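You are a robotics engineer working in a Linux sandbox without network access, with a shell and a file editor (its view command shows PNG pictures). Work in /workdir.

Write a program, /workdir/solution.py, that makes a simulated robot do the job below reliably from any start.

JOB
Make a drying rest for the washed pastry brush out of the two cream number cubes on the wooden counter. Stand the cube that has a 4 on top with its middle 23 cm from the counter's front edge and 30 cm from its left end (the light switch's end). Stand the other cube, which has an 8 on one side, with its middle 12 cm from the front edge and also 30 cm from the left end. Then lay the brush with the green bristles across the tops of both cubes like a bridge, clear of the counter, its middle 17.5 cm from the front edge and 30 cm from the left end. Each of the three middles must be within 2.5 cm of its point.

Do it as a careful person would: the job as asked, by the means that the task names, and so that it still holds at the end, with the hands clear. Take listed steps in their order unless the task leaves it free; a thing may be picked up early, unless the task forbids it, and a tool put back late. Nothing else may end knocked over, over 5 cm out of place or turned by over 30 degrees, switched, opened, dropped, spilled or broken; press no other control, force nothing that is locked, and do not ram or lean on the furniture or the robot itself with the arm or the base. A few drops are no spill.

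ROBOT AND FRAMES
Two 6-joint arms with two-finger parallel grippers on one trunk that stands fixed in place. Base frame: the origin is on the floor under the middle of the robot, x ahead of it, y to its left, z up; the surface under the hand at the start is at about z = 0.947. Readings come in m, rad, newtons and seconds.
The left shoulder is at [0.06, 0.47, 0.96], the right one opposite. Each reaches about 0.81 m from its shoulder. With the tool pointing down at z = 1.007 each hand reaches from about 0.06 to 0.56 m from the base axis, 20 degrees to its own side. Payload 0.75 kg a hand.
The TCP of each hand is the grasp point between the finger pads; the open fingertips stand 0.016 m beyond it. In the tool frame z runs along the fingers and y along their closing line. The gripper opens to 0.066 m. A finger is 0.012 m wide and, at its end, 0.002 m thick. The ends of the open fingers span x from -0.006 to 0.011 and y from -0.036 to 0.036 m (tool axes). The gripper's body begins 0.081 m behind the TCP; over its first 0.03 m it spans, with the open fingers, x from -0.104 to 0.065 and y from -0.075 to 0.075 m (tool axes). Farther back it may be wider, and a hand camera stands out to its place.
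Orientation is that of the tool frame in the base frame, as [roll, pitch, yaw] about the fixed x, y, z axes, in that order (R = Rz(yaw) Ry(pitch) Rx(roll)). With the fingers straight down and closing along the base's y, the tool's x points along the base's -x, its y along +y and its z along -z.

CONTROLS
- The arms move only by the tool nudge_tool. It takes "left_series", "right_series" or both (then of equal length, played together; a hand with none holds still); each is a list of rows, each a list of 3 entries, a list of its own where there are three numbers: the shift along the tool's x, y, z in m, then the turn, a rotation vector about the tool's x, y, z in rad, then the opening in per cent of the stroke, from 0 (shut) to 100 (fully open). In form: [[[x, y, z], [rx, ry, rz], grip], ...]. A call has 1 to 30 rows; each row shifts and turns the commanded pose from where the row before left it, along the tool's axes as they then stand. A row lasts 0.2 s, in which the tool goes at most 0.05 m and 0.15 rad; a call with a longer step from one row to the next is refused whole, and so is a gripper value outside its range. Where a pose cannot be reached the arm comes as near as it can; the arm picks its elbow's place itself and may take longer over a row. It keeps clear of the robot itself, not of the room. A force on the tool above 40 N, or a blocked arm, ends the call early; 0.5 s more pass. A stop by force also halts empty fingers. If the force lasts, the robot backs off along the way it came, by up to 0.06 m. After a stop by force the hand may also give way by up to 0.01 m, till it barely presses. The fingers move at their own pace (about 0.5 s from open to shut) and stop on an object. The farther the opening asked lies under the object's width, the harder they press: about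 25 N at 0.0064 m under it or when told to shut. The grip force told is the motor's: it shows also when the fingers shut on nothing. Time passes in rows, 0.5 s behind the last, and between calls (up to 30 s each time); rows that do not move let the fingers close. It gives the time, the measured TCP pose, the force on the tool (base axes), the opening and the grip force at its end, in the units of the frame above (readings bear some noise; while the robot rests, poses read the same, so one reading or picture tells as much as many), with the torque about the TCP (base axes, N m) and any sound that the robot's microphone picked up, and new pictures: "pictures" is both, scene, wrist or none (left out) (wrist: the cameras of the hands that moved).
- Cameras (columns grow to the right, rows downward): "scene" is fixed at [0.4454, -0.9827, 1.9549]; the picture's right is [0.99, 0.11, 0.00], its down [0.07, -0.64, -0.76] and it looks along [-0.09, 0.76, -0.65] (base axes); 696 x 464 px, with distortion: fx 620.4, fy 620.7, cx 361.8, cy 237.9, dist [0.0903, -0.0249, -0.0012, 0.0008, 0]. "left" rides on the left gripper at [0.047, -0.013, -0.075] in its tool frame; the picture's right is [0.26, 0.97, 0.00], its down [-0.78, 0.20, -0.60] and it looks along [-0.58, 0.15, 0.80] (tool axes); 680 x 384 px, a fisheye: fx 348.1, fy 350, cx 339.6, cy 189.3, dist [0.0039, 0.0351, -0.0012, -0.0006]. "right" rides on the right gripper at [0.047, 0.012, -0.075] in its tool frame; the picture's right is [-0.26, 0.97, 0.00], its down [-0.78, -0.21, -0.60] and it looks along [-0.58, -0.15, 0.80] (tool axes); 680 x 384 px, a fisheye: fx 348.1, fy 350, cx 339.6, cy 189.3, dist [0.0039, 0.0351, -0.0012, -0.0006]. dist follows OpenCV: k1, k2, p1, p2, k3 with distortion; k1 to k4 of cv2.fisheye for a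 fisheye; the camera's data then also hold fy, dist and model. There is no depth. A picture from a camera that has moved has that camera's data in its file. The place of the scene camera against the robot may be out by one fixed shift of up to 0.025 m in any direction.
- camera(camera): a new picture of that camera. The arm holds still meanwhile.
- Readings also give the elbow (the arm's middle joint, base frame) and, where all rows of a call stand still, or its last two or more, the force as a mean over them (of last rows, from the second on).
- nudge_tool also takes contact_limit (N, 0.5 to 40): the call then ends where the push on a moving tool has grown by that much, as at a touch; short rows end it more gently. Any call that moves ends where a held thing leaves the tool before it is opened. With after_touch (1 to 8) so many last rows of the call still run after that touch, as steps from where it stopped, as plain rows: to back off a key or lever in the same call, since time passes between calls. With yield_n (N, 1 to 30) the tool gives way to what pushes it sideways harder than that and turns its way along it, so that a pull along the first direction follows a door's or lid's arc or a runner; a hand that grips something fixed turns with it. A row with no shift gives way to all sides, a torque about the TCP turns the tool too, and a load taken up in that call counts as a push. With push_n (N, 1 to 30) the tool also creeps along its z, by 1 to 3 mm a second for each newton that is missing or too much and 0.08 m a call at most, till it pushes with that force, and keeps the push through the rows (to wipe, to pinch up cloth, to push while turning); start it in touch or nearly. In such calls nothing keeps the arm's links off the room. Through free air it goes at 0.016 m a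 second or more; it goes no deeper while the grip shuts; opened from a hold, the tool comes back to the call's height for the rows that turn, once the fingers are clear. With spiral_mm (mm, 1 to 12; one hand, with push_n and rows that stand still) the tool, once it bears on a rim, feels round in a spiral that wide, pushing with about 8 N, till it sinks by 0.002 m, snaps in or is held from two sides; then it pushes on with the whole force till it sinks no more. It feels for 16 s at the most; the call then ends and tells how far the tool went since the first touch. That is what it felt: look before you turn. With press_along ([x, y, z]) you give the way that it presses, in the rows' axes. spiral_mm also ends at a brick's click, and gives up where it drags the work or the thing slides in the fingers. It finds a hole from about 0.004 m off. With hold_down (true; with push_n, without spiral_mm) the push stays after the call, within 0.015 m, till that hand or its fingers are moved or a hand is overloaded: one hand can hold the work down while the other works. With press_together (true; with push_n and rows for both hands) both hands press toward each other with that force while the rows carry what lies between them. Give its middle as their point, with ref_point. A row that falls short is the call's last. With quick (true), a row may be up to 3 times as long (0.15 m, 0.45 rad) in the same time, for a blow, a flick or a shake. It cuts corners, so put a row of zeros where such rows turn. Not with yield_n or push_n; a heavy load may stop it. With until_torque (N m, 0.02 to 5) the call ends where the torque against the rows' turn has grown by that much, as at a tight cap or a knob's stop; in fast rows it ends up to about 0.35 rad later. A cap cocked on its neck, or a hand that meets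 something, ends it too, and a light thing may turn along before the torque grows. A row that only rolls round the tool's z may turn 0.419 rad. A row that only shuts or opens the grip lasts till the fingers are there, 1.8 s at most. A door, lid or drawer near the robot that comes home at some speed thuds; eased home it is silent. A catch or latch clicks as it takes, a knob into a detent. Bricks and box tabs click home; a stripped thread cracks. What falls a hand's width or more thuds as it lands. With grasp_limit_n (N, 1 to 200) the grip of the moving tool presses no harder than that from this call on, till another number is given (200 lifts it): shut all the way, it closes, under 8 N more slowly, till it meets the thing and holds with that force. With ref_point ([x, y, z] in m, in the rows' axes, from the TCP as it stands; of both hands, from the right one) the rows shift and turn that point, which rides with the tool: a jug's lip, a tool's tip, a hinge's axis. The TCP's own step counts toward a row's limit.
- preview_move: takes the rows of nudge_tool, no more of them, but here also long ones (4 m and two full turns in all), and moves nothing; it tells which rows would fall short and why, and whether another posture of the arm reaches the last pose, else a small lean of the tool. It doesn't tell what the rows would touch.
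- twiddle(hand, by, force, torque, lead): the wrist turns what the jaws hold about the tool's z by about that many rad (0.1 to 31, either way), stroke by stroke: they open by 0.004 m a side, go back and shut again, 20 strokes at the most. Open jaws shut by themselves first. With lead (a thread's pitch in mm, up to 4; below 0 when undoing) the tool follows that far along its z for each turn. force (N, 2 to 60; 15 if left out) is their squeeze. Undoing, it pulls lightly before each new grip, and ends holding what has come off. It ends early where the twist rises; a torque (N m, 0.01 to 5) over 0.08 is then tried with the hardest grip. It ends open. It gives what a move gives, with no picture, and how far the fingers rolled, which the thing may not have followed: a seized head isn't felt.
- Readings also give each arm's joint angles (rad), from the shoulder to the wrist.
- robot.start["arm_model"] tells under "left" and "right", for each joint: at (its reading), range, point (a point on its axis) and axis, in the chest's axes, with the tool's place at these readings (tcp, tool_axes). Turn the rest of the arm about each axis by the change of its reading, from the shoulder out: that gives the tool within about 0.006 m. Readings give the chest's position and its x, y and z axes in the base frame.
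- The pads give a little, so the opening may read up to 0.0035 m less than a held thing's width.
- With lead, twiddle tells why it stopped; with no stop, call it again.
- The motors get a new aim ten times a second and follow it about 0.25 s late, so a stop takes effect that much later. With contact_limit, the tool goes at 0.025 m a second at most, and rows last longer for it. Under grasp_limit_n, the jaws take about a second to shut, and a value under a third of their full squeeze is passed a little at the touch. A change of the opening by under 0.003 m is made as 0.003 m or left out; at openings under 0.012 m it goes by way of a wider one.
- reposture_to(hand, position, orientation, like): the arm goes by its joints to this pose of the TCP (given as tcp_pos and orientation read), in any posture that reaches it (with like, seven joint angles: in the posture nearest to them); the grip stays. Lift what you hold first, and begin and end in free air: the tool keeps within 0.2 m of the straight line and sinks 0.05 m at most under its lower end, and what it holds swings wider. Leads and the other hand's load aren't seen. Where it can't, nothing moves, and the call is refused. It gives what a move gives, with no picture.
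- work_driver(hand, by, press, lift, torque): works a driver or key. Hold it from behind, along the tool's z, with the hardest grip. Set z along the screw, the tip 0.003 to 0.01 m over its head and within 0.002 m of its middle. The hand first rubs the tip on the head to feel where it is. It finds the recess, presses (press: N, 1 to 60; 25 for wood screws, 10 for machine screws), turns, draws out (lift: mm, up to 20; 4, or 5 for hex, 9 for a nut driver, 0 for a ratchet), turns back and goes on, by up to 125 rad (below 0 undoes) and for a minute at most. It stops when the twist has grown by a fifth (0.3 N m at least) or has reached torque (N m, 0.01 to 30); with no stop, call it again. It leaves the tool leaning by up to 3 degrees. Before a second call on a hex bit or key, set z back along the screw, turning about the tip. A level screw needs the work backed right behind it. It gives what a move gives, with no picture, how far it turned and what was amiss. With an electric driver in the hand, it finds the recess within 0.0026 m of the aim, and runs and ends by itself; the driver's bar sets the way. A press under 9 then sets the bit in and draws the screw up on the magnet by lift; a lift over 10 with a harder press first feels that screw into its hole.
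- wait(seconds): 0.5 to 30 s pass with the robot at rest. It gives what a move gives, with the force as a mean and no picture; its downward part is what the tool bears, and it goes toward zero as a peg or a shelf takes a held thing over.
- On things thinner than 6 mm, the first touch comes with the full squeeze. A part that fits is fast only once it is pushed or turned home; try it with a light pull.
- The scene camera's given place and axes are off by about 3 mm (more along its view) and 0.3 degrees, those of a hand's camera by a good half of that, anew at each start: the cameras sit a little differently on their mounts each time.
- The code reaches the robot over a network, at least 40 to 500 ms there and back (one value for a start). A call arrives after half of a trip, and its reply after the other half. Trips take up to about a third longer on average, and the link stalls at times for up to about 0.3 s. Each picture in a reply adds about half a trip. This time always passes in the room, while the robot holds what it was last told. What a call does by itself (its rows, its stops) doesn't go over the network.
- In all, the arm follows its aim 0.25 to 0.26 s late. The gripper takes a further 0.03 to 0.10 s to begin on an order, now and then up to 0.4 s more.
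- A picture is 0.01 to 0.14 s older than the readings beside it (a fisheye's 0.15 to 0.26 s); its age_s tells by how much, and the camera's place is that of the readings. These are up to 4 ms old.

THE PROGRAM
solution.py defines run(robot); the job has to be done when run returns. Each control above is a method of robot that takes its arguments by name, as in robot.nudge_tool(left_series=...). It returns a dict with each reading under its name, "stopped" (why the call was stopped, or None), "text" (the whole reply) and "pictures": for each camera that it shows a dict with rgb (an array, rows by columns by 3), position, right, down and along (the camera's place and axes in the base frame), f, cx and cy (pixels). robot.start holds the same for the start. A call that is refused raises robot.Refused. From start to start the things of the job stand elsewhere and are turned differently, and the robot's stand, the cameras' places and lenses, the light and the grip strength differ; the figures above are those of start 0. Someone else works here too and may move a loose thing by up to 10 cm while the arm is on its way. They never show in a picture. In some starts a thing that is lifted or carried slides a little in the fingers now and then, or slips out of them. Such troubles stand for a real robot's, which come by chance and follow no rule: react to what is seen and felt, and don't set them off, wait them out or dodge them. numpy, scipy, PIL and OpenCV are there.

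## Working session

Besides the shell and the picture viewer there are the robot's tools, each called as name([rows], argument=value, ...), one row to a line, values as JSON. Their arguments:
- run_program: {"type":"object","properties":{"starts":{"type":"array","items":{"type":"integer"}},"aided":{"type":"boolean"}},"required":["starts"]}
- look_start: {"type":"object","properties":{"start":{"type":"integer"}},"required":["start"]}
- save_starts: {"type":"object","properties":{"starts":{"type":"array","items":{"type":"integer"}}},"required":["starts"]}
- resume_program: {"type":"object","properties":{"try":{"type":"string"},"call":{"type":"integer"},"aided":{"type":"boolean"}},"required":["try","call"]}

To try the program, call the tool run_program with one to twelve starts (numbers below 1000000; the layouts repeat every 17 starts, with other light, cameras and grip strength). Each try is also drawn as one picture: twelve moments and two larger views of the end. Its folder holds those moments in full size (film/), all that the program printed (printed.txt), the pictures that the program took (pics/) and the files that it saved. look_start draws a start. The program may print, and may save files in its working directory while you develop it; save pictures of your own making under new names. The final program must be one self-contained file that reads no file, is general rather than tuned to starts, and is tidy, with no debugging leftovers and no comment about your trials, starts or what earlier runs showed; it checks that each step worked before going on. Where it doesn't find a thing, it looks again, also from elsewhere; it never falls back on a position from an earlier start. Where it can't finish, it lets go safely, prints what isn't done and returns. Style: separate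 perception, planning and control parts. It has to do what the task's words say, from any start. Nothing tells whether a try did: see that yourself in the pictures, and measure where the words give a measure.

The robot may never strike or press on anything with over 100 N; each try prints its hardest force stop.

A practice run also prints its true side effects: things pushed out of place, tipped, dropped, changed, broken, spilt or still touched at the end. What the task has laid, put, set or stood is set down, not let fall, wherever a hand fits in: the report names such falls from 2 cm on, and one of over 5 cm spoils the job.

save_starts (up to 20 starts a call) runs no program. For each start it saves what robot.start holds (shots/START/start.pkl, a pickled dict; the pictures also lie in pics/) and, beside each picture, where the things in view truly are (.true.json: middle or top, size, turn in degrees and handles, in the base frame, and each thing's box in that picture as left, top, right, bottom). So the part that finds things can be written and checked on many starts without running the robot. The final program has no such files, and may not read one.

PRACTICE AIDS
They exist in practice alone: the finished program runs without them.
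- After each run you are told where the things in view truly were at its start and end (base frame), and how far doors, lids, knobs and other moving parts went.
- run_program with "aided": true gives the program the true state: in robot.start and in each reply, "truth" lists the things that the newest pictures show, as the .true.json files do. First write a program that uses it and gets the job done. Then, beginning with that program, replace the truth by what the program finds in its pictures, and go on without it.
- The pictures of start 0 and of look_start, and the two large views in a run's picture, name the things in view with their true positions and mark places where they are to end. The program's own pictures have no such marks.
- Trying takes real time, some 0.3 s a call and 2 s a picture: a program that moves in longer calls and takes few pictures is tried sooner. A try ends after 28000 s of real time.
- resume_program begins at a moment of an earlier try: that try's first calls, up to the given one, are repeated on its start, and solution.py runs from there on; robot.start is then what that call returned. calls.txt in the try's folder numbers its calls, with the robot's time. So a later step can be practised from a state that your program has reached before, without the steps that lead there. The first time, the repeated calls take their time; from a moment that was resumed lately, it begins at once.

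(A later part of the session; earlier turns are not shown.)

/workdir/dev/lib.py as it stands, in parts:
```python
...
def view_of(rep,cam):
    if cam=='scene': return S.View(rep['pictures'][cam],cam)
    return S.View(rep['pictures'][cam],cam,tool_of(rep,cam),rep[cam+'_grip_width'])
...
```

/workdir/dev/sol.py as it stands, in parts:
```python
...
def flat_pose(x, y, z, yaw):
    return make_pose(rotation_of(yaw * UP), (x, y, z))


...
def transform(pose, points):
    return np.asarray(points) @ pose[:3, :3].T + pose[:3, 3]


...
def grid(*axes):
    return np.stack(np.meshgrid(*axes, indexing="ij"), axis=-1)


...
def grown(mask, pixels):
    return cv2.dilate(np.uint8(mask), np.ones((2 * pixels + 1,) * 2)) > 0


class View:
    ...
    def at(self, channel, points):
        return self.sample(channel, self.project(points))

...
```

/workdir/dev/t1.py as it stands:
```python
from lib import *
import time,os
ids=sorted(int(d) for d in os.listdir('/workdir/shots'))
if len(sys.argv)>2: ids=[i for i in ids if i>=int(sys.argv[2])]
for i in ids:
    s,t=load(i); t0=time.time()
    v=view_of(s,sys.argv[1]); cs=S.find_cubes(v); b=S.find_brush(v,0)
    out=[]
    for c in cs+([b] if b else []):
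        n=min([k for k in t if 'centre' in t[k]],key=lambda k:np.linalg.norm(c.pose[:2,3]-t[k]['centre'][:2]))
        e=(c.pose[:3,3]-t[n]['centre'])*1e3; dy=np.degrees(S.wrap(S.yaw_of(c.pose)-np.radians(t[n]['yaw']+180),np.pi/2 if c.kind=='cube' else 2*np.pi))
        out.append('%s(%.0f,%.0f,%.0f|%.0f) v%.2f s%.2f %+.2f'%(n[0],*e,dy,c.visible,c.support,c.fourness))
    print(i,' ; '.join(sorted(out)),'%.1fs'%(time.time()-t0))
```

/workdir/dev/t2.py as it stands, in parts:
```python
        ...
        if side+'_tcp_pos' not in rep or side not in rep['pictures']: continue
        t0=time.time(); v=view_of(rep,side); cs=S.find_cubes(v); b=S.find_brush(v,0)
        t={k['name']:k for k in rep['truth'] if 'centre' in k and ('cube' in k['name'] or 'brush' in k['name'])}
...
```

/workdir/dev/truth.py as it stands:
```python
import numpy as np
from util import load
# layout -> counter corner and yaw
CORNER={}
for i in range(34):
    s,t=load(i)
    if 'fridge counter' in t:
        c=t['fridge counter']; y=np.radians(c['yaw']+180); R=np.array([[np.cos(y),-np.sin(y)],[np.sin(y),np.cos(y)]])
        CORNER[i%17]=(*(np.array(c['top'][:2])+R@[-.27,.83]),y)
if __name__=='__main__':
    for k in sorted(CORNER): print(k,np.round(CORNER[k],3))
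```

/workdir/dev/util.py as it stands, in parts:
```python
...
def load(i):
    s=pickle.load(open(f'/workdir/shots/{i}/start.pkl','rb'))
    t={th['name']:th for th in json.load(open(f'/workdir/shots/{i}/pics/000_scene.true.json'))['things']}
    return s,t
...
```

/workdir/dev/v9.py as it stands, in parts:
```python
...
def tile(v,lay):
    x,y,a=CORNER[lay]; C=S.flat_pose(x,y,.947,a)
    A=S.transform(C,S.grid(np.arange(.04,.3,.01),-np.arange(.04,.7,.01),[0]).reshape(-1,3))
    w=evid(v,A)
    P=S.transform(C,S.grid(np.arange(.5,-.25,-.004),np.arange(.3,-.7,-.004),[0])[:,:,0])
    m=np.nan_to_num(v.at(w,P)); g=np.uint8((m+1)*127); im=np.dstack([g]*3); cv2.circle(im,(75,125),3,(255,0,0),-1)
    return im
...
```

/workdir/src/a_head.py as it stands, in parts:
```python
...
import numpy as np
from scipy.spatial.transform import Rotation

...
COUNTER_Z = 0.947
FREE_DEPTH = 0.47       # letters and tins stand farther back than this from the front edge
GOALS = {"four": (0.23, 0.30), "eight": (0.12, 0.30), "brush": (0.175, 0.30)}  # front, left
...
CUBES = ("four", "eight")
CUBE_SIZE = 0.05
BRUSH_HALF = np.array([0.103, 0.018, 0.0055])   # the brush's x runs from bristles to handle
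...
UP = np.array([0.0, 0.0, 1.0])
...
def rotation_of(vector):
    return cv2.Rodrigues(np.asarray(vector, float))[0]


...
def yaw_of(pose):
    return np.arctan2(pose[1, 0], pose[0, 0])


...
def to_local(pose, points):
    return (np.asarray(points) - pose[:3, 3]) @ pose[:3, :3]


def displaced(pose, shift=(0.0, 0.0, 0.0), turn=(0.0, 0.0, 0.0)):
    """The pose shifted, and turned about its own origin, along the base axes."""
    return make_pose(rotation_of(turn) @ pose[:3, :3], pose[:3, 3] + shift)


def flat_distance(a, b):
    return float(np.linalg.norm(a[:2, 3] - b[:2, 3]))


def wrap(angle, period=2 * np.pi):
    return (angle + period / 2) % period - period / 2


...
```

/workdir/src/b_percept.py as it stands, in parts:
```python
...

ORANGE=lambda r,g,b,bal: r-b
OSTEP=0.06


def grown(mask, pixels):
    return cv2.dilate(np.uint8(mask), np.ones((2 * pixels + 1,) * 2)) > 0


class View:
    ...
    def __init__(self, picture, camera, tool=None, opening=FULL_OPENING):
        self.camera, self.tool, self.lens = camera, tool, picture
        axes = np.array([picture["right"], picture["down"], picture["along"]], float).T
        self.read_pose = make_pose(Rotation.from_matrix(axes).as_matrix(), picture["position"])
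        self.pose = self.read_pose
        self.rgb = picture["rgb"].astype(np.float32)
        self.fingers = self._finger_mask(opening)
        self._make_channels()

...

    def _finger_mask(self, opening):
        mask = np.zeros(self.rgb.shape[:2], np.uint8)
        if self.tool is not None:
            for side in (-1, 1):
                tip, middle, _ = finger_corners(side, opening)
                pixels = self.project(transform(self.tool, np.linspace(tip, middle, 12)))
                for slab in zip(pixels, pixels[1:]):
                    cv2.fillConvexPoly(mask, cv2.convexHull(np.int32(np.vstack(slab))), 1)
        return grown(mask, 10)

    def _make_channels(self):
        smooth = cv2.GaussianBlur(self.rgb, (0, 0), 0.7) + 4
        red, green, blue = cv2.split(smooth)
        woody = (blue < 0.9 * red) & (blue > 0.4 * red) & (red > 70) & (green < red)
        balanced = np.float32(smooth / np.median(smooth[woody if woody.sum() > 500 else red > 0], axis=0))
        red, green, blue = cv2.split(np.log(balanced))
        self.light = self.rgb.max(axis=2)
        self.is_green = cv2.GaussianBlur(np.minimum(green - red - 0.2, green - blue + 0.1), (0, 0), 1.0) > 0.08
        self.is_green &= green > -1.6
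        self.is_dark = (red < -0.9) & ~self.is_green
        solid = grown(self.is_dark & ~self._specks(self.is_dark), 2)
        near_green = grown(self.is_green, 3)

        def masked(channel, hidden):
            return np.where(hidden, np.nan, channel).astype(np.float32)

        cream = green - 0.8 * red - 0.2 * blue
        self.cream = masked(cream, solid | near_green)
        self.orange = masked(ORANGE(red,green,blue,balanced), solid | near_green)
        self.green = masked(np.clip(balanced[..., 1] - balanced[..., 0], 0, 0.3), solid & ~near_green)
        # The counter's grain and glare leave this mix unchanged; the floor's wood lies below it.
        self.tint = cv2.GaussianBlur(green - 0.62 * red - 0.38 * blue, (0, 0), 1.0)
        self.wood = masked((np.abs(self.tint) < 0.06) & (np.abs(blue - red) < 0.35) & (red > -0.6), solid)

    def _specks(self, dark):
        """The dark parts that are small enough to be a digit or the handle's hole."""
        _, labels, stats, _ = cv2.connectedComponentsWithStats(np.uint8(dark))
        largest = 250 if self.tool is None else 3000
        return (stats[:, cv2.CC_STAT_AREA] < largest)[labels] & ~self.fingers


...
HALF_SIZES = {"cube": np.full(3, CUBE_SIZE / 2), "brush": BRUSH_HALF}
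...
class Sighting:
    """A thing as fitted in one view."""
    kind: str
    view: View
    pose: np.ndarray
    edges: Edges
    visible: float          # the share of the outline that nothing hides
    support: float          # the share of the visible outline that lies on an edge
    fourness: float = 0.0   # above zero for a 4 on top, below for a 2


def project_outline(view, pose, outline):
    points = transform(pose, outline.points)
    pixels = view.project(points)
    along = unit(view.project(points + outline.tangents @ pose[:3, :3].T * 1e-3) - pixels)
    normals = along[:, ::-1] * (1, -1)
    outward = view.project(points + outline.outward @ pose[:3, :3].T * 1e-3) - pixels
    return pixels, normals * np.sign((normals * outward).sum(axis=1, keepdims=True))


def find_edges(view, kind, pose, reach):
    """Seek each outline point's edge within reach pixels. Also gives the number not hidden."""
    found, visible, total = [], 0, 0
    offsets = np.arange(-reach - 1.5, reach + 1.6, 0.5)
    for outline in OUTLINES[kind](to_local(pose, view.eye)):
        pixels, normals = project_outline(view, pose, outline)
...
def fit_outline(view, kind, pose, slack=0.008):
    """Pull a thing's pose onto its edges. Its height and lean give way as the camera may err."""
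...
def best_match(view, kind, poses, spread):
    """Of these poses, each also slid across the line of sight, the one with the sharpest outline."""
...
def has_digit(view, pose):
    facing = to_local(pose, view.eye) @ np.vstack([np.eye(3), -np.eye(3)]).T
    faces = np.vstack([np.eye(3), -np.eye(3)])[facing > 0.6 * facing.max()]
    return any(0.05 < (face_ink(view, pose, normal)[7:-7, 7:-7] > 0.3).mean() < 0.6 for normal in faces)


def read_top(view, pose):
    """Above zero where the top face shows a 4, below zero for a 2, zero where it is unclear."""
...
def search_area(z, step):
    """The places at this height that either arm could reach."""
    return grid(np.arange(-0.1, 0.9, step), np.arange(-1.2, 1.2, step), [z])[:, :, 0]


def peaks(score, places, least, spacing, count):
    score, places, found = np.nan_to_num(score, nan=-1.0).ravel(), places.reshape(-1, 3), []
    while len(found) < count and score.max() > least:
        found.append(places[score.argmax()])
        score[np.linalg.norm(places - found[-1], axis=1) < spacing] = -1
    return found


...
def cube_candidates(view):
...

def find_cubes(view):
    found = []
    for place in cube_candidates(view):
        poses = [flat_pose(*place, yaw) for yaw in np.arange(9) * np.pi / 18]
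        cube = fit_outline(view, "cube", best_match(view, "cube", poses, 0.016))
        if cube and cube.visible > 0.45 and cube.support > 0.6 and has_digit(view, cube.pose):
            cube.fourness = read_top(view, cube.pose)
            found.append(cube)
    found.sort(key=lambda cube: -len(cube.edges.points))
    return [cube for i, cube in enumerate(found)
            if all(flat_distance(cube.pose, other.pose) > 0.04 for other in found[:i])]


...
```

View /workdir/dev/o.png

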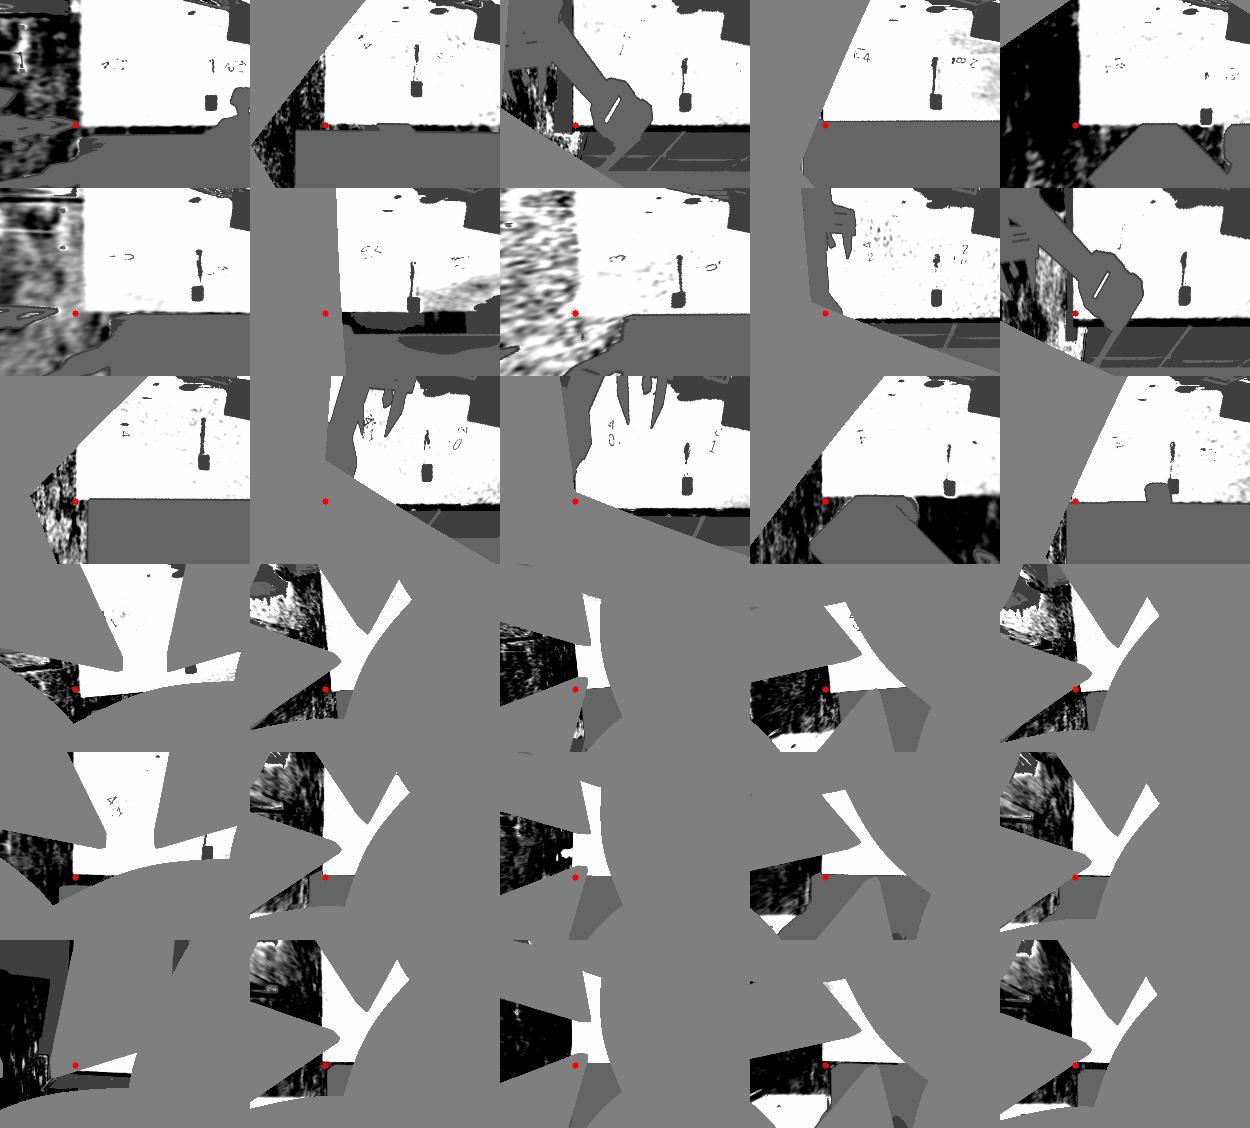

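```bash
cd /workdir && cat > dev/s2.py <<'E'
from lib import *
from truth import CORNER
views=[(str(i),view_of(load(i)[0],'scene'),i%17) for i in range(34) if i%17 in CORNER]
for run,lay in (('005_start10',10),('005_start0',0),('005_start6',6)):
    for tag,side,rep in pickle.load(open(f'/workdir/runs/{run}/log.pkl','rb')):
        if tag in ('corner2','corner4'): views.append((run[4:]+tag,view_of(rep,side),lay))
for name,v,lay in views:
    L=np.log(cv2.GaussianBlur(v.rgb,(0,0),1.8)+4)
    x,y,a=CORNER[lay]; C=S.flat_pose(x,y,.947,a)
    def pts(A,B):
        P=S.transform(C,S.grid(A,B,[0]).reshape(-1,3)); return P[v.at(S.grown(~(v.wood>0)|v.fingers,3).astype(np.float32),P)==0]
    I=pts(np.arange(.04,.4,.01),-np.arange(.045,.6,.01)); O=pts(np.arange(.0,.4,.01),np.arange(.045,.15,.01))
    if len(O)<30: continue
    o='%14s'%name
    for r in (.62,.7,.78,.86):
        ch=np.float32(L[...,1]-r*L[...,0]-(1-r)*L[...,2]); i=v.at(ch,I); f=v.at(ch,O); m=np.median(i)
        o+=' | %+.3f  %+.3f %+.3f'%(np.percentile(i,5)-m,np.percentile(f,90)-m,np.median(f)-m)
    print(o)
E
python dev/s2.py
```

```text
             0 | -0.004  -0.015 -0.018 | -0.008  -0.025 -0.029 | -0.014  -0.034 -0.040 | -0.022  -0.042 -0.051
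             2 | -0.006  -0.012 -0.015 | -0.008  -0.022 -0.027 | -0.017  -0.031 -0.038 | -0.026  -0.039 -0.050
             3 | -0.008  -0.010 -0.015 | -0.009  -0.024 -0.031 | -0.016  -0.038 -0.046 | -0.022  -0.051 -0.061
             4 | -0.005  -0.016 -0.021 | -0.009  -0.020 -0.026 | -0.014  -0.022 -0.032 | -0.021  -0.025 -0.039
             5 | -0.006  -0.019 -0.022 | -0.008  -0.013 -0.031 | -0.014  +0.001 -0.041 | -0.021  +0.015 -0.051
             6 | -0.005  -0.008 -0.018 | -0.006  -0.008 -0.020 | -0.010  -0.004 -0.023 | -0.016  -0.001 -0.026
             7 | -0.005  -0.012 -0.014 | -0.007  -0.022 -0.026 | -0.016  -0.032 -0.038 | -0.025  -0.042 -0.050
             8 | -0.008  -0.011 -0.023 | -0.007  -0.003 -0.022 | -0.014  +0.017 -0.030 | -0.022  +0.038 -0.037
             9 | -0.006  -0.016 -0.022 | -0.010  -0.021 -0.029 | -0.017  -0.025 -0.035 | -0.026  -0.029 -0.042
            12 | -0.005  -0.023 -0.028 | -0.007  -0.021 -0.028 | -0.013  -0.016 -0.028 | -0.021  -0.009 -0.027
            13 | -0.006  -0.012 -0.015 | -0.007  -0.009 -0.026 | -0.014  -0.002 -0.037 | -0.022  +0.006 -0.048
            16 | -0.007  -0.006 -0.011 | -0.009  -0.023 -0.029 | -0.017  -0.039 -0.046 | -0.025  -0.054 -0.063
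            17 | -0.008  -0.013 -0.017 | -0.006  -0.022 -0.028 | -0.015  -0.030 -0.039 | -0.023  -0.038 -0.050
            19 | -0.003  -0.014 -0.017 | -0.008  -0.025 -0.029 | -0.016  -0.034 -0.042 | -0.024  -0.044 -0.054
            20 | -0.004  -0.012 -0.015 | -0.009  -0.023 -0.028 | -0.017  -0.033 -0.041 | -0.026  -0.044 -0.054
            21 | -0.004  -0.016 -0.020 | -0.008  -0.022 -0.029 | -0.013  -0.028 -0.038 | -0.021  -0.034 -0.048
            23 | -0.004  -0.010 -0.014 | -0.004  -0.014 -0.019 | -0.008  -0.015 -0.023 | -0.014  -0.016 -0.028
            24 | -0.005  -0.014 -0.018 | -0.006  -0.016 -0.021 | -0.012  -0.017 -0.026 | -0.021  -0.017 -0.031
            25 | -0.006  -0.011 -0.015 | -0.009  -0.016 -0.023 | -0.014  -0.020 -0.030 | -0.020  -0.022 -0.038
            29 | -0.005  -0.017 -0.020 | -0.007  -0.018 -0.025 | -0.013  -0.020 -0.029 | -0.019  -0.021 -0.033
            30 | -0.006  -0.017 -0.023 | -0.008  -0.021 -0.028 | -0.015  -0.024 -0.033 | -0.022  -0.027 -0.039
            31 | -0.006  -0.018 -0.021 | -0.008  -0.023 -0.029 | -0.015  -0.030 -0.038 | -0.022  -0.036 -0.047
start10corner2 | -0.005  -0.010 -0.017 | -0.007  -0.023 -0.030 | -0.013  -0.032 -0.045 | -0.019  -0.041 -0.059
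start10corner4 | -0.004  -0.017 -0.021 | -0.007  -0.028 -0.034 | -0.014  -0.038 -0.046 | -0.022  -0.048 -0.059
 start0corner2 | -0.004  -0.016 -0.020 | -0.007  -0.024 -0.032 | -0.010  -0.031 -0.044 | -0.015  -0.037 -0.056
 start0corner4 | -0.004  -0.021 -0.025 | -0.006  -0.029 -0.034 | -0.010  -0.036 -0.044 | -0.017  -0.042 -0.055
 start6corner2 | -0.003  -0.018 -0.022 | -0.005  -0.023 -0.031 | -0.010  -0.026 -0.040 | -0.015  -0.031 -0.050
 start6corner4 | -0.005  -0.021 -0.024 | -0.006  -0.028 -0.034 | -0.011  -0.035 -0.044 | -0.017  -0.043 -0.053
```

```bash
cd /workdir && python - <<'E'
import sys; sys.path.insert(0,'dev')
from util import *
s,t=load(0)
m=s['arm_model']['left']
print(m.keys() if isinstance(m,dict) else type(m))
for k,v in m.items():
    if isinstance(v,list) and isinstance(v[0],dict):
        for j in v: print(j)
    else: print(k,v)
print([k for k in s.keys()])
print(t.keys())
for k in t:
    print(k,{a:b for a,b in t[k].items() if a not in('name','box')})
E
grep -n "touch\|above\| up " runs/005_start0/printed.txt | head -30
```

```text
dict_keys(['at', 'range', 'point', 'axis', 'slides', 'tcp', 'tool_axes'])
at [0.86848, 0.18082, 0.0, 0.93323, -0.0014, 2.03872, 0.86673]
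range [[-3.05433, 3.05433], [-1.81514, 1.22173], [0.0, 0.0], [0.03491, 3.10669], [-3.05433, 3.05433], [-1.8326, 2.19911], [-3.05433, 3.05433]]
point [[0.06, 0.47, -0.048], [0.06, 0.47, 0.0], [0.06, 0.47, 0.0], [0.1327, 0.3841, 0.2844], [0.2486, 0.2471, 0.3726], [0.3066, 0.1785, 0.4167], [0.306, 0.1795, 0.312]]
axis [[0.0, 0.0, -1.0], [0.7634, 0.6459, 0.0], [0.0, 0.0, 0.0], [0.7634, 0.6459, 0.0], [-0.5797, 0.6851, -0.441], [0.763, 0.6464, 0.0012], [0.0063, -0.0094, 0.9999]]
slides [False, False, False, False, False, False, False]
tcp [0.3054, 0.1804, 0.217]
tool_axes [[-1.0, 0.0004, 0.0055], [0.0004, 1.0, 0.0094], [-0.0055, 0.0094, -0.9999]]
['stopped', 'text', 'clock', 'left_tcp_pos', 'left_orientation', 'left_contact_force', 'left_torque', 'left_grip_width', 'left_gripper_force', 'left_joint angles', 'left_elbow', 'right_tcp_pos', 'right_orientation', 'right_contact_force', 'right_torque', 'right_grip_width', 'right_gripper_force', 'right_joint angles', 'right_elbow', 'chest position', 'chest axes', 'pictures', 'arm_model']
dict_keys(['left date cube', 'fridge counter', 'right date cube', 'pastry brush'])
left date cube {'centre': [0.499, 0.268, 0.972], 'size': [0.05, 0.05, 0.05], 'yaw': -129.0, 'tilt': 0, 'foot_top_z': [0.947, 0.997]}
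fridge counter {'top': [0.52, -0.4, 0.947], 'size': [0.5, 1.6], 'yaw': -180.0}
right date cube {'centre': [0.483, -0.214, 0.972], 'size': [0.05, 0.05, 0.05], 'yaw': 141.0, 'tilt': 0, 'foot_top_z': [0.947, 0.997]}
pastry brush {'centre': [0.417, -0.102, 0.953], 'size': [0.206, 0.036, 0.011], 'yaw': 180.0, 'tilt': 0, 'foot_top_z': [0.947, 0.958], 'handles': [[0.456, -0.102, 0.952]]}
108:above l cmd [0.3   0.38  0.997] err [1.5 0.7 5. ] rot [-0.5 -0.6 -0.2] F [1.3, -1.1, 5.9] None
109:touch l cmd [0.3   0.38  0.987] err [0.7 0.7 4.7] rot [-0.6 -0.7 -0.2] F [-1.3, -1.0, 6.8] None
110:touch l cmd [0.3   0.38  0.977] err [1.3 0.5 5.1] rot [-0.6 -0.7 -0.2] F [0.7, 0.0, 5.8] None
111:touch l cmd [0.3   0.38  0.972] err [1.3 0.8 5.2] rot [-0.6 -0.7 -0.1] F [1.2, 0.3, 7.0] None
112:touch l cmd [0.3   0.38  0.967] err [1.1 0.5 4.9] rot [-0.6 -0.7 -0.1] F [0.9, -0.5, 6.0] None
113:touch l cmd [0.3   0.38  0.962] err [1.3 0.6 4.4] rot [-0.6 -0.7 -0.1] F [1.4, 0.2, 6.6] None
114:touch l cmd [0.3   0.38  0.957] err [1.5 0.7 6.7] rot [-0.6 -0.8 -0.1] F [1.3, 0.6, 16.2] None
115:touch l cmd [0.3   0.38  0.952] err [ 1.9  0.9 11.7] rot [-0.6 -1.2  0.2] F [0.6, 0.6, 33.6] None
116:touch l cmd [0.3   0.38  0.947] err [ 1.9  0.9 16.9] rot [-0.7 -1.5  0.8] F [-2.0, 0.0, 2.9] stopped in row 1 (le
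118:touch l cmd [0.3   0.38  0.942] err [ 2.  1. 22.] rot [-0.8 -1.6  0.9] F [-1.2, -1.2, 18.3] None
125:above l cmd [0.37  0.13  0.997] err [ 4.9  2.  22.1] rot [-0.6 -1.4  0.5] F [3.1, -3.4, 5.7] None
127:touch l cmd [0.37  0.13  0.987] err [ 4.8  1.6 22.7] rot [-0.7 -1.5  0.6] F [2.8, -2.3, 5.4] None
129:touch l cmd [0.37  0.13  0.977] err [ 5.1  1.6 24.3] rot [-0.8 -1.6  0.5] F [2.3, -1.5, 6.0] None
131:touch l cmd [0.37  0.13  0.972] err [ 5.4  1.2 24.7] rot [-0.9 -1.7  0.5] F [2.0, -1.4, 5.6] None
133:touch l cmd [0.37  0.13  0.967] err [ 4.9  1.9 24.8] rot [-0.8 -1.6  0.5] F [1.4, -2.0, 6.3] None
135:touch l cmd [0.37  0.13  0.962] err [ 5.6  1.3 24.9] rot [-0.8 -1.6  0.5] F [1.0, -1.4, 6.7] None
137:touch l cmd [0.37  0.13  0.957] err [ 4.9  1.7 25.1] rot [-0.8 -1.6  0.5] F [1.3, -1.1, 6.1] None
139:touch l cmd [0.37  0.13  0.952] err [ 5.2  1.6 24. ] rot [-0.8 -1.6  0.5] F [1.7, -1.7, 6.0] None
141:touch l cmd [0.37  0.13  0.947] err [ 5.7  0.9 24.5] rot [-0.8 -1.6  0.5] F [1.8, -1.1, 5.8] None
143:touch l cmd [0.37  0.13  0.942] err [ 5.8  0.9 24.7] rot [-0.8 -1.7  0.5] F [0.5, -2.0, 6.0] None
```

```bash
cd /workdir && python - <<'E'
p='src/b_percept.py'; s=open(p).read()
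s=s.replace("ORANGE=lambda r,g,b,bal: r-b\nOSTEP=0.06\n\n\n","")
a=s.index('    def _make_channels(self):'); b=s.index('    def _specks(self, dark):')
s=s[:a]+'''    def _make_channels(self):
        """Colour ratios against the wood in view, which undoes brightness and colour cast."""
        smooth = cv2.GaussianBlur(self.rgb, (0, 0), 0.7) + 4
        red, green, blue = cv2.split(smooth)
        woody = (blue < 0.9 * red) & (blue > 0.4 * red) & (red > 70) & (green < red)
        balanced = smooth / np.median(smooth[woody if woody.sum() > 500 else red > 0], axis=0)
        red, green, blue = cv2.split(np.float32(np.log(balanced)))
        leaf = cv2.GaussianBlur(np.minimum(green - red - 0.2, green - blue + 0.1), (0, 0), 1.0)
        self.light = self.rgb.max(axis=2)
        self.is_green = (leaf > 0.08) & (green > -1.6)
        self.is_dark = (red < -0.9) & ~self.is_green
        solid = grown(self.is_dark & ~self._specks(self.is_dark), 2)
        near_green = grown(self.is_green, 3)

        def masked(channel, hidden):
            return np.where(hidden, np.nan, channel).astype(np.float32)

        self.cream = masked(green - 0.8 * red - 0.2 * blue, solid | near_green)
        self.orange = masked(red - blue + KL*red, solid | near_green)
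        self.green = masked(np.clip(balanced[..., 1] - balanced[..., 0], 0, 0.3), solid & ~near_green)
        # The counter's grain and glare hardly change this mix; the floor's wood lies below it.
        self.tint = cv2.GaussianBlur(green - 0.7 * red - 0.3 * blue, (0, 0), 1.5)
        self.is_wood = (np.abs(self.tint) < 0.07) & (np.abs(blue - red) < 0.35) & (red > -0.6)
        self.wood = masked(self.is_wood, solid)

'''+s[b:]
s=s.replace('def grown(mask, pixels):','KL=0\nOSTEP=0.06\ndef grown(mask, pixels):')
a=s.index('def find_cubes(view):')
s=s[:a]+'''def fit_cube(view, place, yaws):
    poses = [flat_pose(*place, yaw) for yaw in yaws]
    cube = fit_outline(view, "cube", best_match(view, "cube", poses, 0.016))
    if cube is None or cube.visible < 0.4 or cube.support < 0.65 or not has_digit(view, cube.pose):
        return None
    cube.fourness = read_top(view, cube.pose)
    return cube


def find_cubes(view, expected):
    """The cubes anywhere in view. Less proof is asked where one is expected."""
    found = []
    for place in cube_candidates(view):
        cube = fit_cube(view, place, np.arange(9) * np.pi / 18)
        if cube and (cube.fourness and cube.support > 0.7 or min(cube.support, cube.visible) > 0.88):
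            found.append(cube)
    for pose in expected:
        if view.shows(pose[:3, 3]):
            cube = fit_cube(view, pose[:3, 3], yaw_of(pose) + np.radians([-8, 0, 8]))
            if cube and cube.support > 0.78:
                found.append(cube)
    found.sort(key=lambda cube: -len(cube.edges.points))
    return [cube for i, cube in enumerate(found)
            if all(flat_distance(cube.pose, other.pose) > 0.045 for other in found[:i])]


def fit_brush(view, poses):
    brush = fit_outline(view, "brush", best_match(view, "brush", poses, 0.016))
    if brush is None or brush.visible < 0.35 or brush.support < 0.6:
        return None
    return brush if abs(brush.pose[2, 3] - poses[0][2, 3]) < 0.022 else None


def find_brush(view, level, expected):
    """The brush lying this high over the counter: by its green head, or where it is expected."""
    z = COUNTER_Z + level + BRUSH_HALF[2]
    places = search_area(z, 0.004)
    green = np.nan_to_num(view.at(np.float32(view.is_green), places))
    score = cv2.blur(green, (9, 9)) - 1.5 * cv2.blur(green, (31, 31))
    found = [fit_brush(view, [flat_pose(*head, yaw) @ flat_pose(0.075, 0, 0, 0)
                              for yaw in np.arange(90) * np.pi / 45])
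             for head in peaks(score, places, 0.2, 0.06, 3)]
    if expected is not None and abs(expected[2, 3] - z) < 0.02 and view.shows(expected[:3, 3]):
        found.append(fit_brush(view, [displaced(expected, turn=turn * UP)
                                      for turn in np.radians([-6, -3, 0, 3, 6])]))
    return max(filter(None, found), key=lambda brush: len(brush.edges.points), default=None)


'''
s=s.replace('''    def _finger_mask(self, opening):''','''    def shows(self, point):
        return bool(np.isfinite(self.at(self.light, point)))

    def _finger_mask(self, opening):''')
open(p,'w').write(s)
E
cat > src/c_counter.py <<'E'
# ======================================================================================
# Perception: the counter. Its frame stands at the front left corner, x toward the wall.
# ======================================================================================

FRONT_EDGE, LEFT_END = 0, 1     # each is also the axis of the counter's frame that crosses it


def counter_evidence(view, anchors):
    """Per pixel: 1 on wood like that at the anchors, less than 0 elsewhere, NaN on the fingers."""
    tints = view.at(np.where(view.is_wood, view.tint, np.float32(np.nan)), anchors)
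    if np.isfinite(tints).sum() < 10:
        return np.full_like(view.tint, np.nan)
    evidence = np.clip((view.tint - np.nanmedian(tints) + 0.014) / 0.007, -1, 1)
    evidence[~view.is_wood] = -0.6
    evidence[view.is_dark] = -0.2   # an arm may hide the counter
    evidence[view.fingers] = np.nan
    return evidence


def best_corner(evidences, centre, yaws):
    """The corner whose quadrant takes in most counter, judged in a disc round the centre."""
    best_score, best_pose = -np.inf, None
    for yaw in yaws:
        frame = flat_pose(0, 0, COUNTER_Z, yaw)
        middle = to_local(frame, centre)
        depths = np.arange(min(middle[0], 0.6) + 0.3, 0.1, -0.005)
        cells = transform(frame, grid(depths, middle[1] + np.arange(-0.6, 0.6, 0.005), [0])[:, :, 0])
        total = sum(np.nan_to_num(view.at(evidence, cells)) for view, evidence in evidences)
        total *= np.linalg.norm((cells - centre)[..., :2], axis=-1) < 0.6
        total = total.cumsum(axis=0).cumsum(axis=1)
        if total.max() > best_score:
            best_score = total.max()
            best_pose = flat_pose(*cells.reshape(-1, 3)[total.argmax()], yaw)
    return best_pose


def guess_counter(views, poses):
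    """A first idea of the counter from the wood round the things that stand on it."""
    ring = 0.06 * np.array([(np.cos(a), np.sin(a), 0) for a in np.arange(24) * np.pi / 12])
    anchors = np.vstack([ring + (*pose[:2, 3], COUNTER_Z) for pose in poses])
    evidences = [(view, counter_evidence(view, anchors)) for view in views]
    return best_corner(evidences, anchors.mean(axis=0), np.radians(np.arange(-66, 67, 3)))


@dataclass
class Border:
    """A stretch of the front edge or the left end: lines of sight in the camera's frame."""
    axis: int
    view: View
    rays: np.ndarray

    def errors(self, counter, camera_pose):
        eye, rays = camera_pose[:3, 3], self.rays @ camera_pose[:3, :3].T
        return to_local(counter, eye + rays * (COUNTER_Z - eye[2]) / rays[:, 2:])[:, self.axis]


def trace_border(view, evidence, corner, axis):
    inward, along = (corner[:3, 0], -corner[:3, 1])[::1 if axis == FRONT_EDGE else -1]
    stations = np.arange(0.015, 0.6 if axis == FRONT_EDGE else 0.42, 0.008)
    offsets = np.arange(0.03, -0.03, -0.001)
    points = corner[:3, 3] + grid(stations, offsets) @ np.array([along, inward])
    profile = view.at(evidence, points)
    cuts = np.clip(np.nan_to_num(profile - 0.3).cumsum(axis=1).argmax(axis=1), 9, len(offsets) - 11)
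    rows = np.arange(len(cuts))
    inside = profile[rows[:, None], cuts[:, None] - np.arange(2, 10)].mean(axis=1)
    outside = profile[rows[:, None], cuts[:, None] + np.arange(3, 11)].mean(axis=1)
    good = (inside > 0.7) & (outside < (-0.1 if axis == FRONT_EDGE else -0.35))
    lines = offsets[cuts] - np.linspace(-0.12, 0.12, 25)[:, None] * stations
    agree = (np.abs(lines[:, :, None] - lines[:, None, :]) < 0.003) & good
    straight = agree.reshape(-1, len(stations))[agree.sum(axis=2).argmax()]
    if straight.sum() < (8 if view.tool is not None else 16):
        return None
    return Border(axis, view, to_local(view.pose, points[rows, cuts][straight]))


def find_borders(view, counter):
    """The counter's edges, each only if seen from above the top, where no side face misleads."""
    anchors = transform(counter, grid(np.arange(0.04, 0.3, 0.02), np.arange(-0.6, -0.04, 0.02), [0]))
    evidence = counter_evidence(view, anchors)
    corner = best_corner([(view, evidence)], transform(counter, (0.12, -0.12, 0)),
                         yaw_of(counter) + np.radians(np.arange(-10, 11, 2)))
    over_top = to_local(corner, view.eye)[:2] * (1, -1) > -0.02
    traced = [trace_border(view, evidence, corner, axis) for axis in np.flatnonzero(over_top)]
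    return list(filter(None, traced))


E
cat > src/d_survey.py <<'E'
# ======================================================================================
# Perception: where the cameras, the hands and the counter truly are
# ======================================================================================

SIDES = ("left", "right")
SHOULDERS = {"left": np.array([0.06, 0.47, 0.96]), "right": np.array([0.06, -0.47, 0.96])}


def bearing(side, point):
    return np.arctan2(point[1] - SHOULDERS[side][1], point[0] - SHOULDERS[side][0])


class Survey:
    """A Kalman filter over the steady errors of scene camera and arms, and the counter's corner.

    The scene camera has a shift and a turn. An arm has a shift and a turn that swing with it round
    its shoulder, and a turn fixed in the tool. Each picture adds a small error of its own.
    """
    PARTS = {"scene": slice(0, 6), "left": slice(6, 15), "right": slice(15, 24)}
    CORNER = slice(24, 27)
    SPREAD = np.r_[np.repeat([0.014, 0.006], 3), np.tile(np.repeat([0.005, 0.04, 0.04], 3), 2),
                   0.2, 0.3, 0.3]
    PICTURE_SPREAD = {"scene": np.repeat([0.0015, 0.001], 3), "left": np.repeat([0.0025, 0.01], 3),
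                      "right": np.repeat([0.0025, 0.01], 3)}

    def __init__(self):
        self.state = np.zeros(len(self.SPREAD))
        self.information = np.diag(self.SPREAD ** -2.0)
        self.newest = {camera: np.zeros(6) for camera in self.PARTS}

    @property
    def counter(self):
        return self._counter(self.state)

    @counter.setter
    def counter(self, pose):
        self.state[self.CORNER] = *pose[:2, 3], yaw_of(pose)

    def _counter(self, state):
        x, y, yaw = state[self.CORNER]
        return flat_pose(x, y, COUNTER_Z, yaw)

    def _tool(self, side, read, state, own):
        shift, arm_turn, tool_turn = state[self.PARTS[side]].reshape(3, 3)
        swing = rotation_of(bearing(side, read[:3, 3]) * UP)
        return displaced(read, swing @ shift + own[:3],
                         swing @ arm_turn + read[:3, :3] @ tool_turn + own[3:])

    def _camera(self, view, state, own):
        if view.tool is None:
            return displaced(view.read_pose, *(state[self.PARTS["scene"]] + own).reshape(2, 3))
        return self._tool(view.camera, view.tool, state, own) @ view.mount

    def camera_pose(self, view):
        return self._camera(view, self.state, self.newest[view.camera])

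    def true_tool(self, side, read):
        return self._tool(side, read, self.state, self.newest[side])

    def read_tool(self, side, true):
        """What the arm has to read for its tool to be truly there."""
        read = true
        for _ in range(3):
            read = read @ np.linalg.inv(self.true_tool(side, read)) @ true
        return read

    def update(self, views, sightings, borders):
        """Learn from pictures of one moment. Gives the pose of each thing that they show."""
        size, names = len(self.state), list(sightings)
        guesses = [sightings[name][0].resting_pose for name in names]

        def unpack(values):
            state, own, moves = np.split(values, [size, size + 6 * len(views)])
            own = {view.camera: error for view, error in zip(views, own.reshape(-1, 6))}
            poses = {name: displaced(guess, (*move[:2], 0), move[2] * UP)
                     for name, guess, move in zip(names, guesses, moves.reshape(-1, 3))}
            return state, own, poses

        def residuals(values):
            state, own, poses = unpack(values)
            cameras = {view.camera: self._camera(view, state, own[view.camera]) for view in views}
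            return ([s.edges.errors(s.view, poses[name], cameras[s.view.camera]) / s.noise
                     for name in names for s in sightings[name]]
                    + [b.errors(self._counter(state), cameras[b.view.camera]) / b.noise
                       for b in borders])

        spread = np.concatenate([self.PICTURE_SPREAD[view.camera] for view in views]
                                + [np.tile([0.1, 0.1, 1.0], len(names))])
        prior = block_diag(self.information, np.diag(spread ** -2.0))
        start = np.r_[self.state, np.zeros(len(spread))]
        values, normal = start.copy(), prior
        for step in range(5 if names or borders else 0):
            parts = residuals(values)
            errors = np.concatenate(parts)
            weights = np.concatenate([np.full(len(part), 1 / (1 + (step > 0) * part @ part / 9))
                                      for part in parts])
            slopes = np.array([np.concatenate(residuals(values + nudge)) - errors
                               for nudge in 1e-6 * np.eye(len(values))]) / 1e-6
            normal = prior + slopes * weights @ slopes.T
            values -= np.linalg.solve(normal, slopes @ (weights * errors) + prior @ (values - start))
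        self.state, own, poses = unpack(values)
        self.information = np.linalg.inv(np.linalg.inv(normal)[:size, :size])
        self.newest.update(own)
        return poses


E
cat > src/e_world.py <<'E'
# ======================================================================================
# Perception: what is known of the things
# ======================================================================================

def kind_of(name):
    return "cube" if name in CUBES else "brush"


def height_over_counter(name, pose):
    return pose[2, 3] - HALF_SIZES[kind_of(name)][2] - COUNTER_Z


def bridges(brush, cubes):
    """Whether the brush, seen from above, runs over both cubes with its middle between them."""
    local = to_local(brush, [cube[:3, 3] for cube in cubes])
    return (len(cubes) == 2 and local[0, 0] * local[1, 0] < 0
            and (np.abs(local[:, :2]) < (BRUSH_HALF[0] + 0.01, CUBE_SIZE / 2)).all())


class World:
    """The last known poses of the things, and which of them have to be seen anew."""

    def __init__(self):
        self.survey = Survey()
        self.things = {}
        self.unsure = set(GOALS)
        self.seen_by = {}
        self.border_looks = [0, 0]

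    @property
    def counter(self):
        return self.survey.counter

    @property
    def cubes(self):
        return [self.things[name] for name in CUBES if name in self.things]

    def observe(self, views, with_borders=False, held=None):
        sightings, borders = {}, []
        for view in views:
            view.pose = self.survey.camera_pose(view)
            found = self._name_cubes(find_cubes(view, self.cubes))
            found["brush"] = self._see_brush(view) if held != "brush" else None
            for name, sighting in found.items():
                if sighting and name != held and self._is_plausible(sighting):
                    sightings.setdefault(name, []).append(sighting)
            if with_borders:
                borders += filter(self._fits_counter, find_borders(view, self.counter))
        sightings = {name: self._agreeing(found) for name, found in sightings.items()}
        self.things.update(self.survey.update(views, sightings, borders))
        self.seen_by = {name: {s.view.camera for s in found} for name, found in sightings.items()}
        self.unsure -= set(sightings)
        for border in borders:
            self.border_looks[border.axis] += border.view.tool is not None

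    def _name_cubes(self, cubes):
        """Tell the cubes apart by the digit on top and by where each was last."""
        def doubt(name, cube):
            known = self.things.get(name)
            distance = 0.1 if known is None else min(flat_distance(known, cube.pose), 0.16)
            return distance / 0.1 - np.clip(cube.fourness / 0.2, -1, 1) * (1 if name == "four" else -1)

        named = {}
        for name, cube in sorted(itertools.product(CUBES, cubes), key=lambda pair: doubt(*pair)):
            if name not in named and all(cube is not other for other in named.values()):
                if doubt(name, cube) < (1.7 if named else 0.9):
                    named[name] = cube
        return named

    def _see_brush(self, view):
        expected = self.things.get("brush")
        if len(self.cubes) == 2 and flat_distance(*self.cubes) < 2 * BRUSH_HALF[0]:
            brush = find_brush(view, CUBE_SIZE, expected)
            if brush and bridges(brush.resting_pose, self.cubes):
                return brush
        return find_brush(view, 0.0, expected)

    def _is_plausible(self, sighting):
        if sighting.view.tool is not None and sighting.range > 0.48:
            return False
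        depth, left, _ = to_local(self.counter, sighting.pose[:3, 3])
        return min(self.border_looks) == 0 or (-0.04 < depth < FREE_DEPTH + 0.03 and left < 0.04)

    def _fits_counter(self, border):
        offset = abs(np.median(border.errors(self.counter, border.view.pose)))
        if border.view.tool is None:
            return min(self.border_looks) > 0 and offset < 0.03
        return offset < 0.06 or not self.border_looks[border.axis]

    @staticmethod
    def _agreeing(sightings):
        """The closest sighting first, then those that do not contradict it."""
        closest = min(sightings, key=lambda sighting: sighting.range)
        return [closest] + [s for s in sightings if s is not closest and s.level == closest.level
                            and flat_distance(s.resting_pose, closest.resting_pose) < 0.07]


E
python - <<'E'
p='/workdir/src/b_percept.py'; s=open(p).read()
s=s.replace('''        self.pose = self.read_pose
''','''        self.pose = self.read_pose
        self.mount = None if tool is None else np.linalg.inv(tool) @ self.read_pose
''')
s=s.replace('''    support: float          # the share of the visible outline that lies on an edge
    fourness: float = 0.0   # above zero for a 4 on top, below for a 2
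''','''    support: float          # the share of the visible outline that lies on an edge
    level: float = 0.0      # how high over the counter it rests
    fourness: float = 0.0   # above zero for a 4 on top, below for a 2

    @property
    def resting_pose(self):
        z = COUNTER_Z + self.level + HALF_SIZES[self.kind][2]
        return flat_pose(*self.pose[:2, 3], z, yaw_of(self.pose))

    @property
    def range(self):
        return np.linalg.norm(self.pose[:3, 3] - self.view.eye)

    @property
    def noise(self):
        """The error of one edge in pixels, raised because neighbouring edges err together."""
        return (0.6 + 0.0008 * self.view.lens["f"] / self.range) * np.sqrt(len(self.edges.points) / 8)
''')
s=s.replace('''def fit_brush(view, poses):
    brush = fit_outline(view, "brush", best_match(view, "brush", poses, 0.016))
    if brush is None or brush.visible < 0.35 or brush.support < 0.6:
        return None
    return brush if abs(brush.pose[2, 3] - poses[0][2, 3]) < 0.022 else None
''','''def fit_brush(view, level, poses):
    brush = fit_outline(view, "brush", best_match(view, "brush", poses, 0.016))
    if brush is None or brush.visible < 0.35 or brush.support < 0.6:
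        return None
    brush.level = level
    return brush if abs(brush.pose[2, 3] - brush.resting_pose[2, 3]) < 0.022 else None
''')
s=s.replace('''fit_brush(view, [flat_pose(*head, yaw) @ flat_pose(0.075, 0, 0, 0)
                              for yaw''','''fit_brush(view, level, [flat_pose(*head, yaw) @ flat_pose(0.075, 0, 0, 0)
                                     for yaw''')
s=s.replace('''fit_brush(view, [displaced(expected, turn=turn * UP)
                                      for turn''','''fit_brush(view, level, [displaced(expected, turn=turn * UP)
                                             for turn''')
open(p,'w').write(s)
p='/workdir/src/c_counter.py'; s=open(p).read()
s=s.replace('''    rays: np.ndarray

''','''    rays: np.ndarray

    @property
    def noise(self):
        distance = np.median(np.linalg.norm(self.rays, axis=1))
        return (0.0015 + 1.5 * distance / self.view.lens["f"]) * np.sqrt(len(self.rays) / 3)

''')
open(p,'w').write(s)
p='/workdir/src/a_head.py'; s=open(p).read()
s=s.replace("from scipy.spatial.transform","from scipy.linalg import block_diag\nfrom scipy.spatial.transform")
open(p,'w').write(s)
E
sed -i 's/S.find_cubes(v)/S.find_cubes(v,[])/; s/S.find_brush(v,0)/S.find_brush(v,0,None)/' dev/t1.py dev/t2.py
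cat > dev/t3.py <<'E'
from lib import *
from truth import CORNER
import time,os
CORNER.update({1:(.25,.63,0),11:(.25,.53,0),15:(.25,.53,0)})
def cerr(C,lay):
    x,y,a=CORNER[lay]; T=S.flat_pose(x,y,.947,a); g=(.175,-.3,0)
    e=S.to_local(T,S.transform(C,g))-g
    return '(%.0f,%.0f|%.1f)'%(e[0]*1e3,e[1]*1e3,np.degrees(S.wrap(S.yaw_of(C)-a)))
if __name__=='__main__':
  for i in sorted(int(d) for d in os.listdir('/workdir/shots')):
    s,t=load(i); t0=time.time(); W=S.World(); vs=[view_of(s,c) for c in ('scene','left','right')]
    W.observe(vs); t1=time.time()
    for v in vs: v.pose=W.survey.camera_pose(v)
    C=S.guess_counter(vs,W.things.values())
    o=''
    for n,k in (('four','left date cube'),('eight','right date cube'),('brush','pastry brush')):
        o+=' %s%s%s'%(n[0],''.join(c[0] for c in sorted(W.seen_by.get(n,[]))),np.round((W.things[n][:2,3]-t[k]['centre'][:2])*1e3).astype(int) if n in W.things else None)
    t2=time.time()
    x,y,a=CORNER[i%17]; T=S.flat_pose(x,y,.947,a)
    bs=[b for v in vs for b in S.find_borders(v,C)]
    print(i,o,cerr(C,i%17),' '.join('%s%s n%d %.0f'%(b.view.camera[0],'FL'[b.axis],len(b.rays),np.median(b.errors(T,b.view.pose))*1e3) for b in bs),'%.1f %.1f %.1f'%(t1-t0,t2-t1,time.time()-t2))
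E
python dev/t3.py
```

```text
0  fls[ 2 -7] es[ 5 -5] bls[ 6 -7] (-2,-5|-3.0) sF n48 4 sL n47 -9 lF n15 5 lL n14 -8 rL n8 -554 1.4 0.3 0.1
1  fls[ 1 -1] es[-3 -3] bs[ 0 -3] (64,83|-24.0) lL n8 -13 1.3 0.2 0.1
2  fs[ 0 -5] es[2 0] bs[ 3 -3] (6,-3|0.0) sF n73 4 sL n46 -4 1.1 0.2 0.1
3  fls[-7 -9] es[-8 -6] bls[-4 -8] (-4,-3|-3.0) sL n34 -7 lF n11 2 lL n24 -17 1.5 0.3 0.1
4  fs[ 3 -2] es[0 1] bs[3 2] (1,2|0.0) sF n69 6 1.8 0.4 0.2
5  fls[ -3 -11] es[-3 -7] bs[ 0 -9] (0,-13|0.0) sF n73 0 sL n46 -12 lL n48 -12 1.5 0.4 0.1
6  fs[8 4] es[ 3 10] bs[8 8] (7,11|0.0)  1.2 0.2 0.1
7  fls[3 0] es[3 3] bs[3 1] (2,4|-3.0) sF n67 4 sL n38 1 lL n15 2 1.2 0.3 0.1
8  fls[-7 -7] es[-10   1] bs[-6 -4] (-7,-5|-3.0) sL n38 -10 lL n17 -4 1.2 0.2 0.1
9  fls[ -3 -10] es[-2 -7] bls[ -2 -10] (-7,-4|-3.0) sF n71 1 sL n34 -11 lF n11 1 lL n26 -13 1.3 0.2 0.1
10  fls[-4  5] es[-4 10] bs[-1 11] (35,190|-21.0) lF n9 -7 1.3 0.3 0.1
11  fls[-1  5] es[0 5] bs[2 3] (-17,43|-9.0) sF n72 1 sL n42 4 lF n12 -3 lL n13 5 1.2 0.3 0.1Traceback (most recent call last):
  File "/workdir/dev/t3.py", line 14, in <module>
    C=S.guess_counter(vs,W.things.values())
  File "/workdir/dev/sol.py", line 571, in guess_counter
    return best_corner(evidences, anchors.mean(axis=0), np.radians(np.arange(-66, 67, 3)))
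  File "/workdir/dev/sol.py", line 557, in best_corner
    total = sum(np.nan_to_num(view.at(evidence, cells)) for view, evidence in evidences)
  File "/workdir/dev/sol.py", line 557, in <genexpr>
    total = sum(np.nan_to_num(view.at(evidence, cells)) for view, evidence in evidences)
                              ~~~~~~~^^^^^^^^^^^^^^^^^
  File "/workdir/dev/sol.py", line 166, in at
    return self.sample(channel, self.project(points))
           ~~~~~~~~~~~^^^^^^^^^^^^^^^^^^^^^^^^^^^^^^^
  File "/workdir/dev/sol.py", line 161, in sample
    values = cv2.remap(channel, padded, None, cv2.INTER_LINEAR,
                       borderMode=cv2.BORDER_CONSTANT, borderValue=np.nan)
cv2.error: OpenCV(4.12.0) /io/opencv/modules/imgproc/src/imgwarp.cpp:1703: error: (-215:Assertion failed) !_map1.empty() in function 'remap'
```

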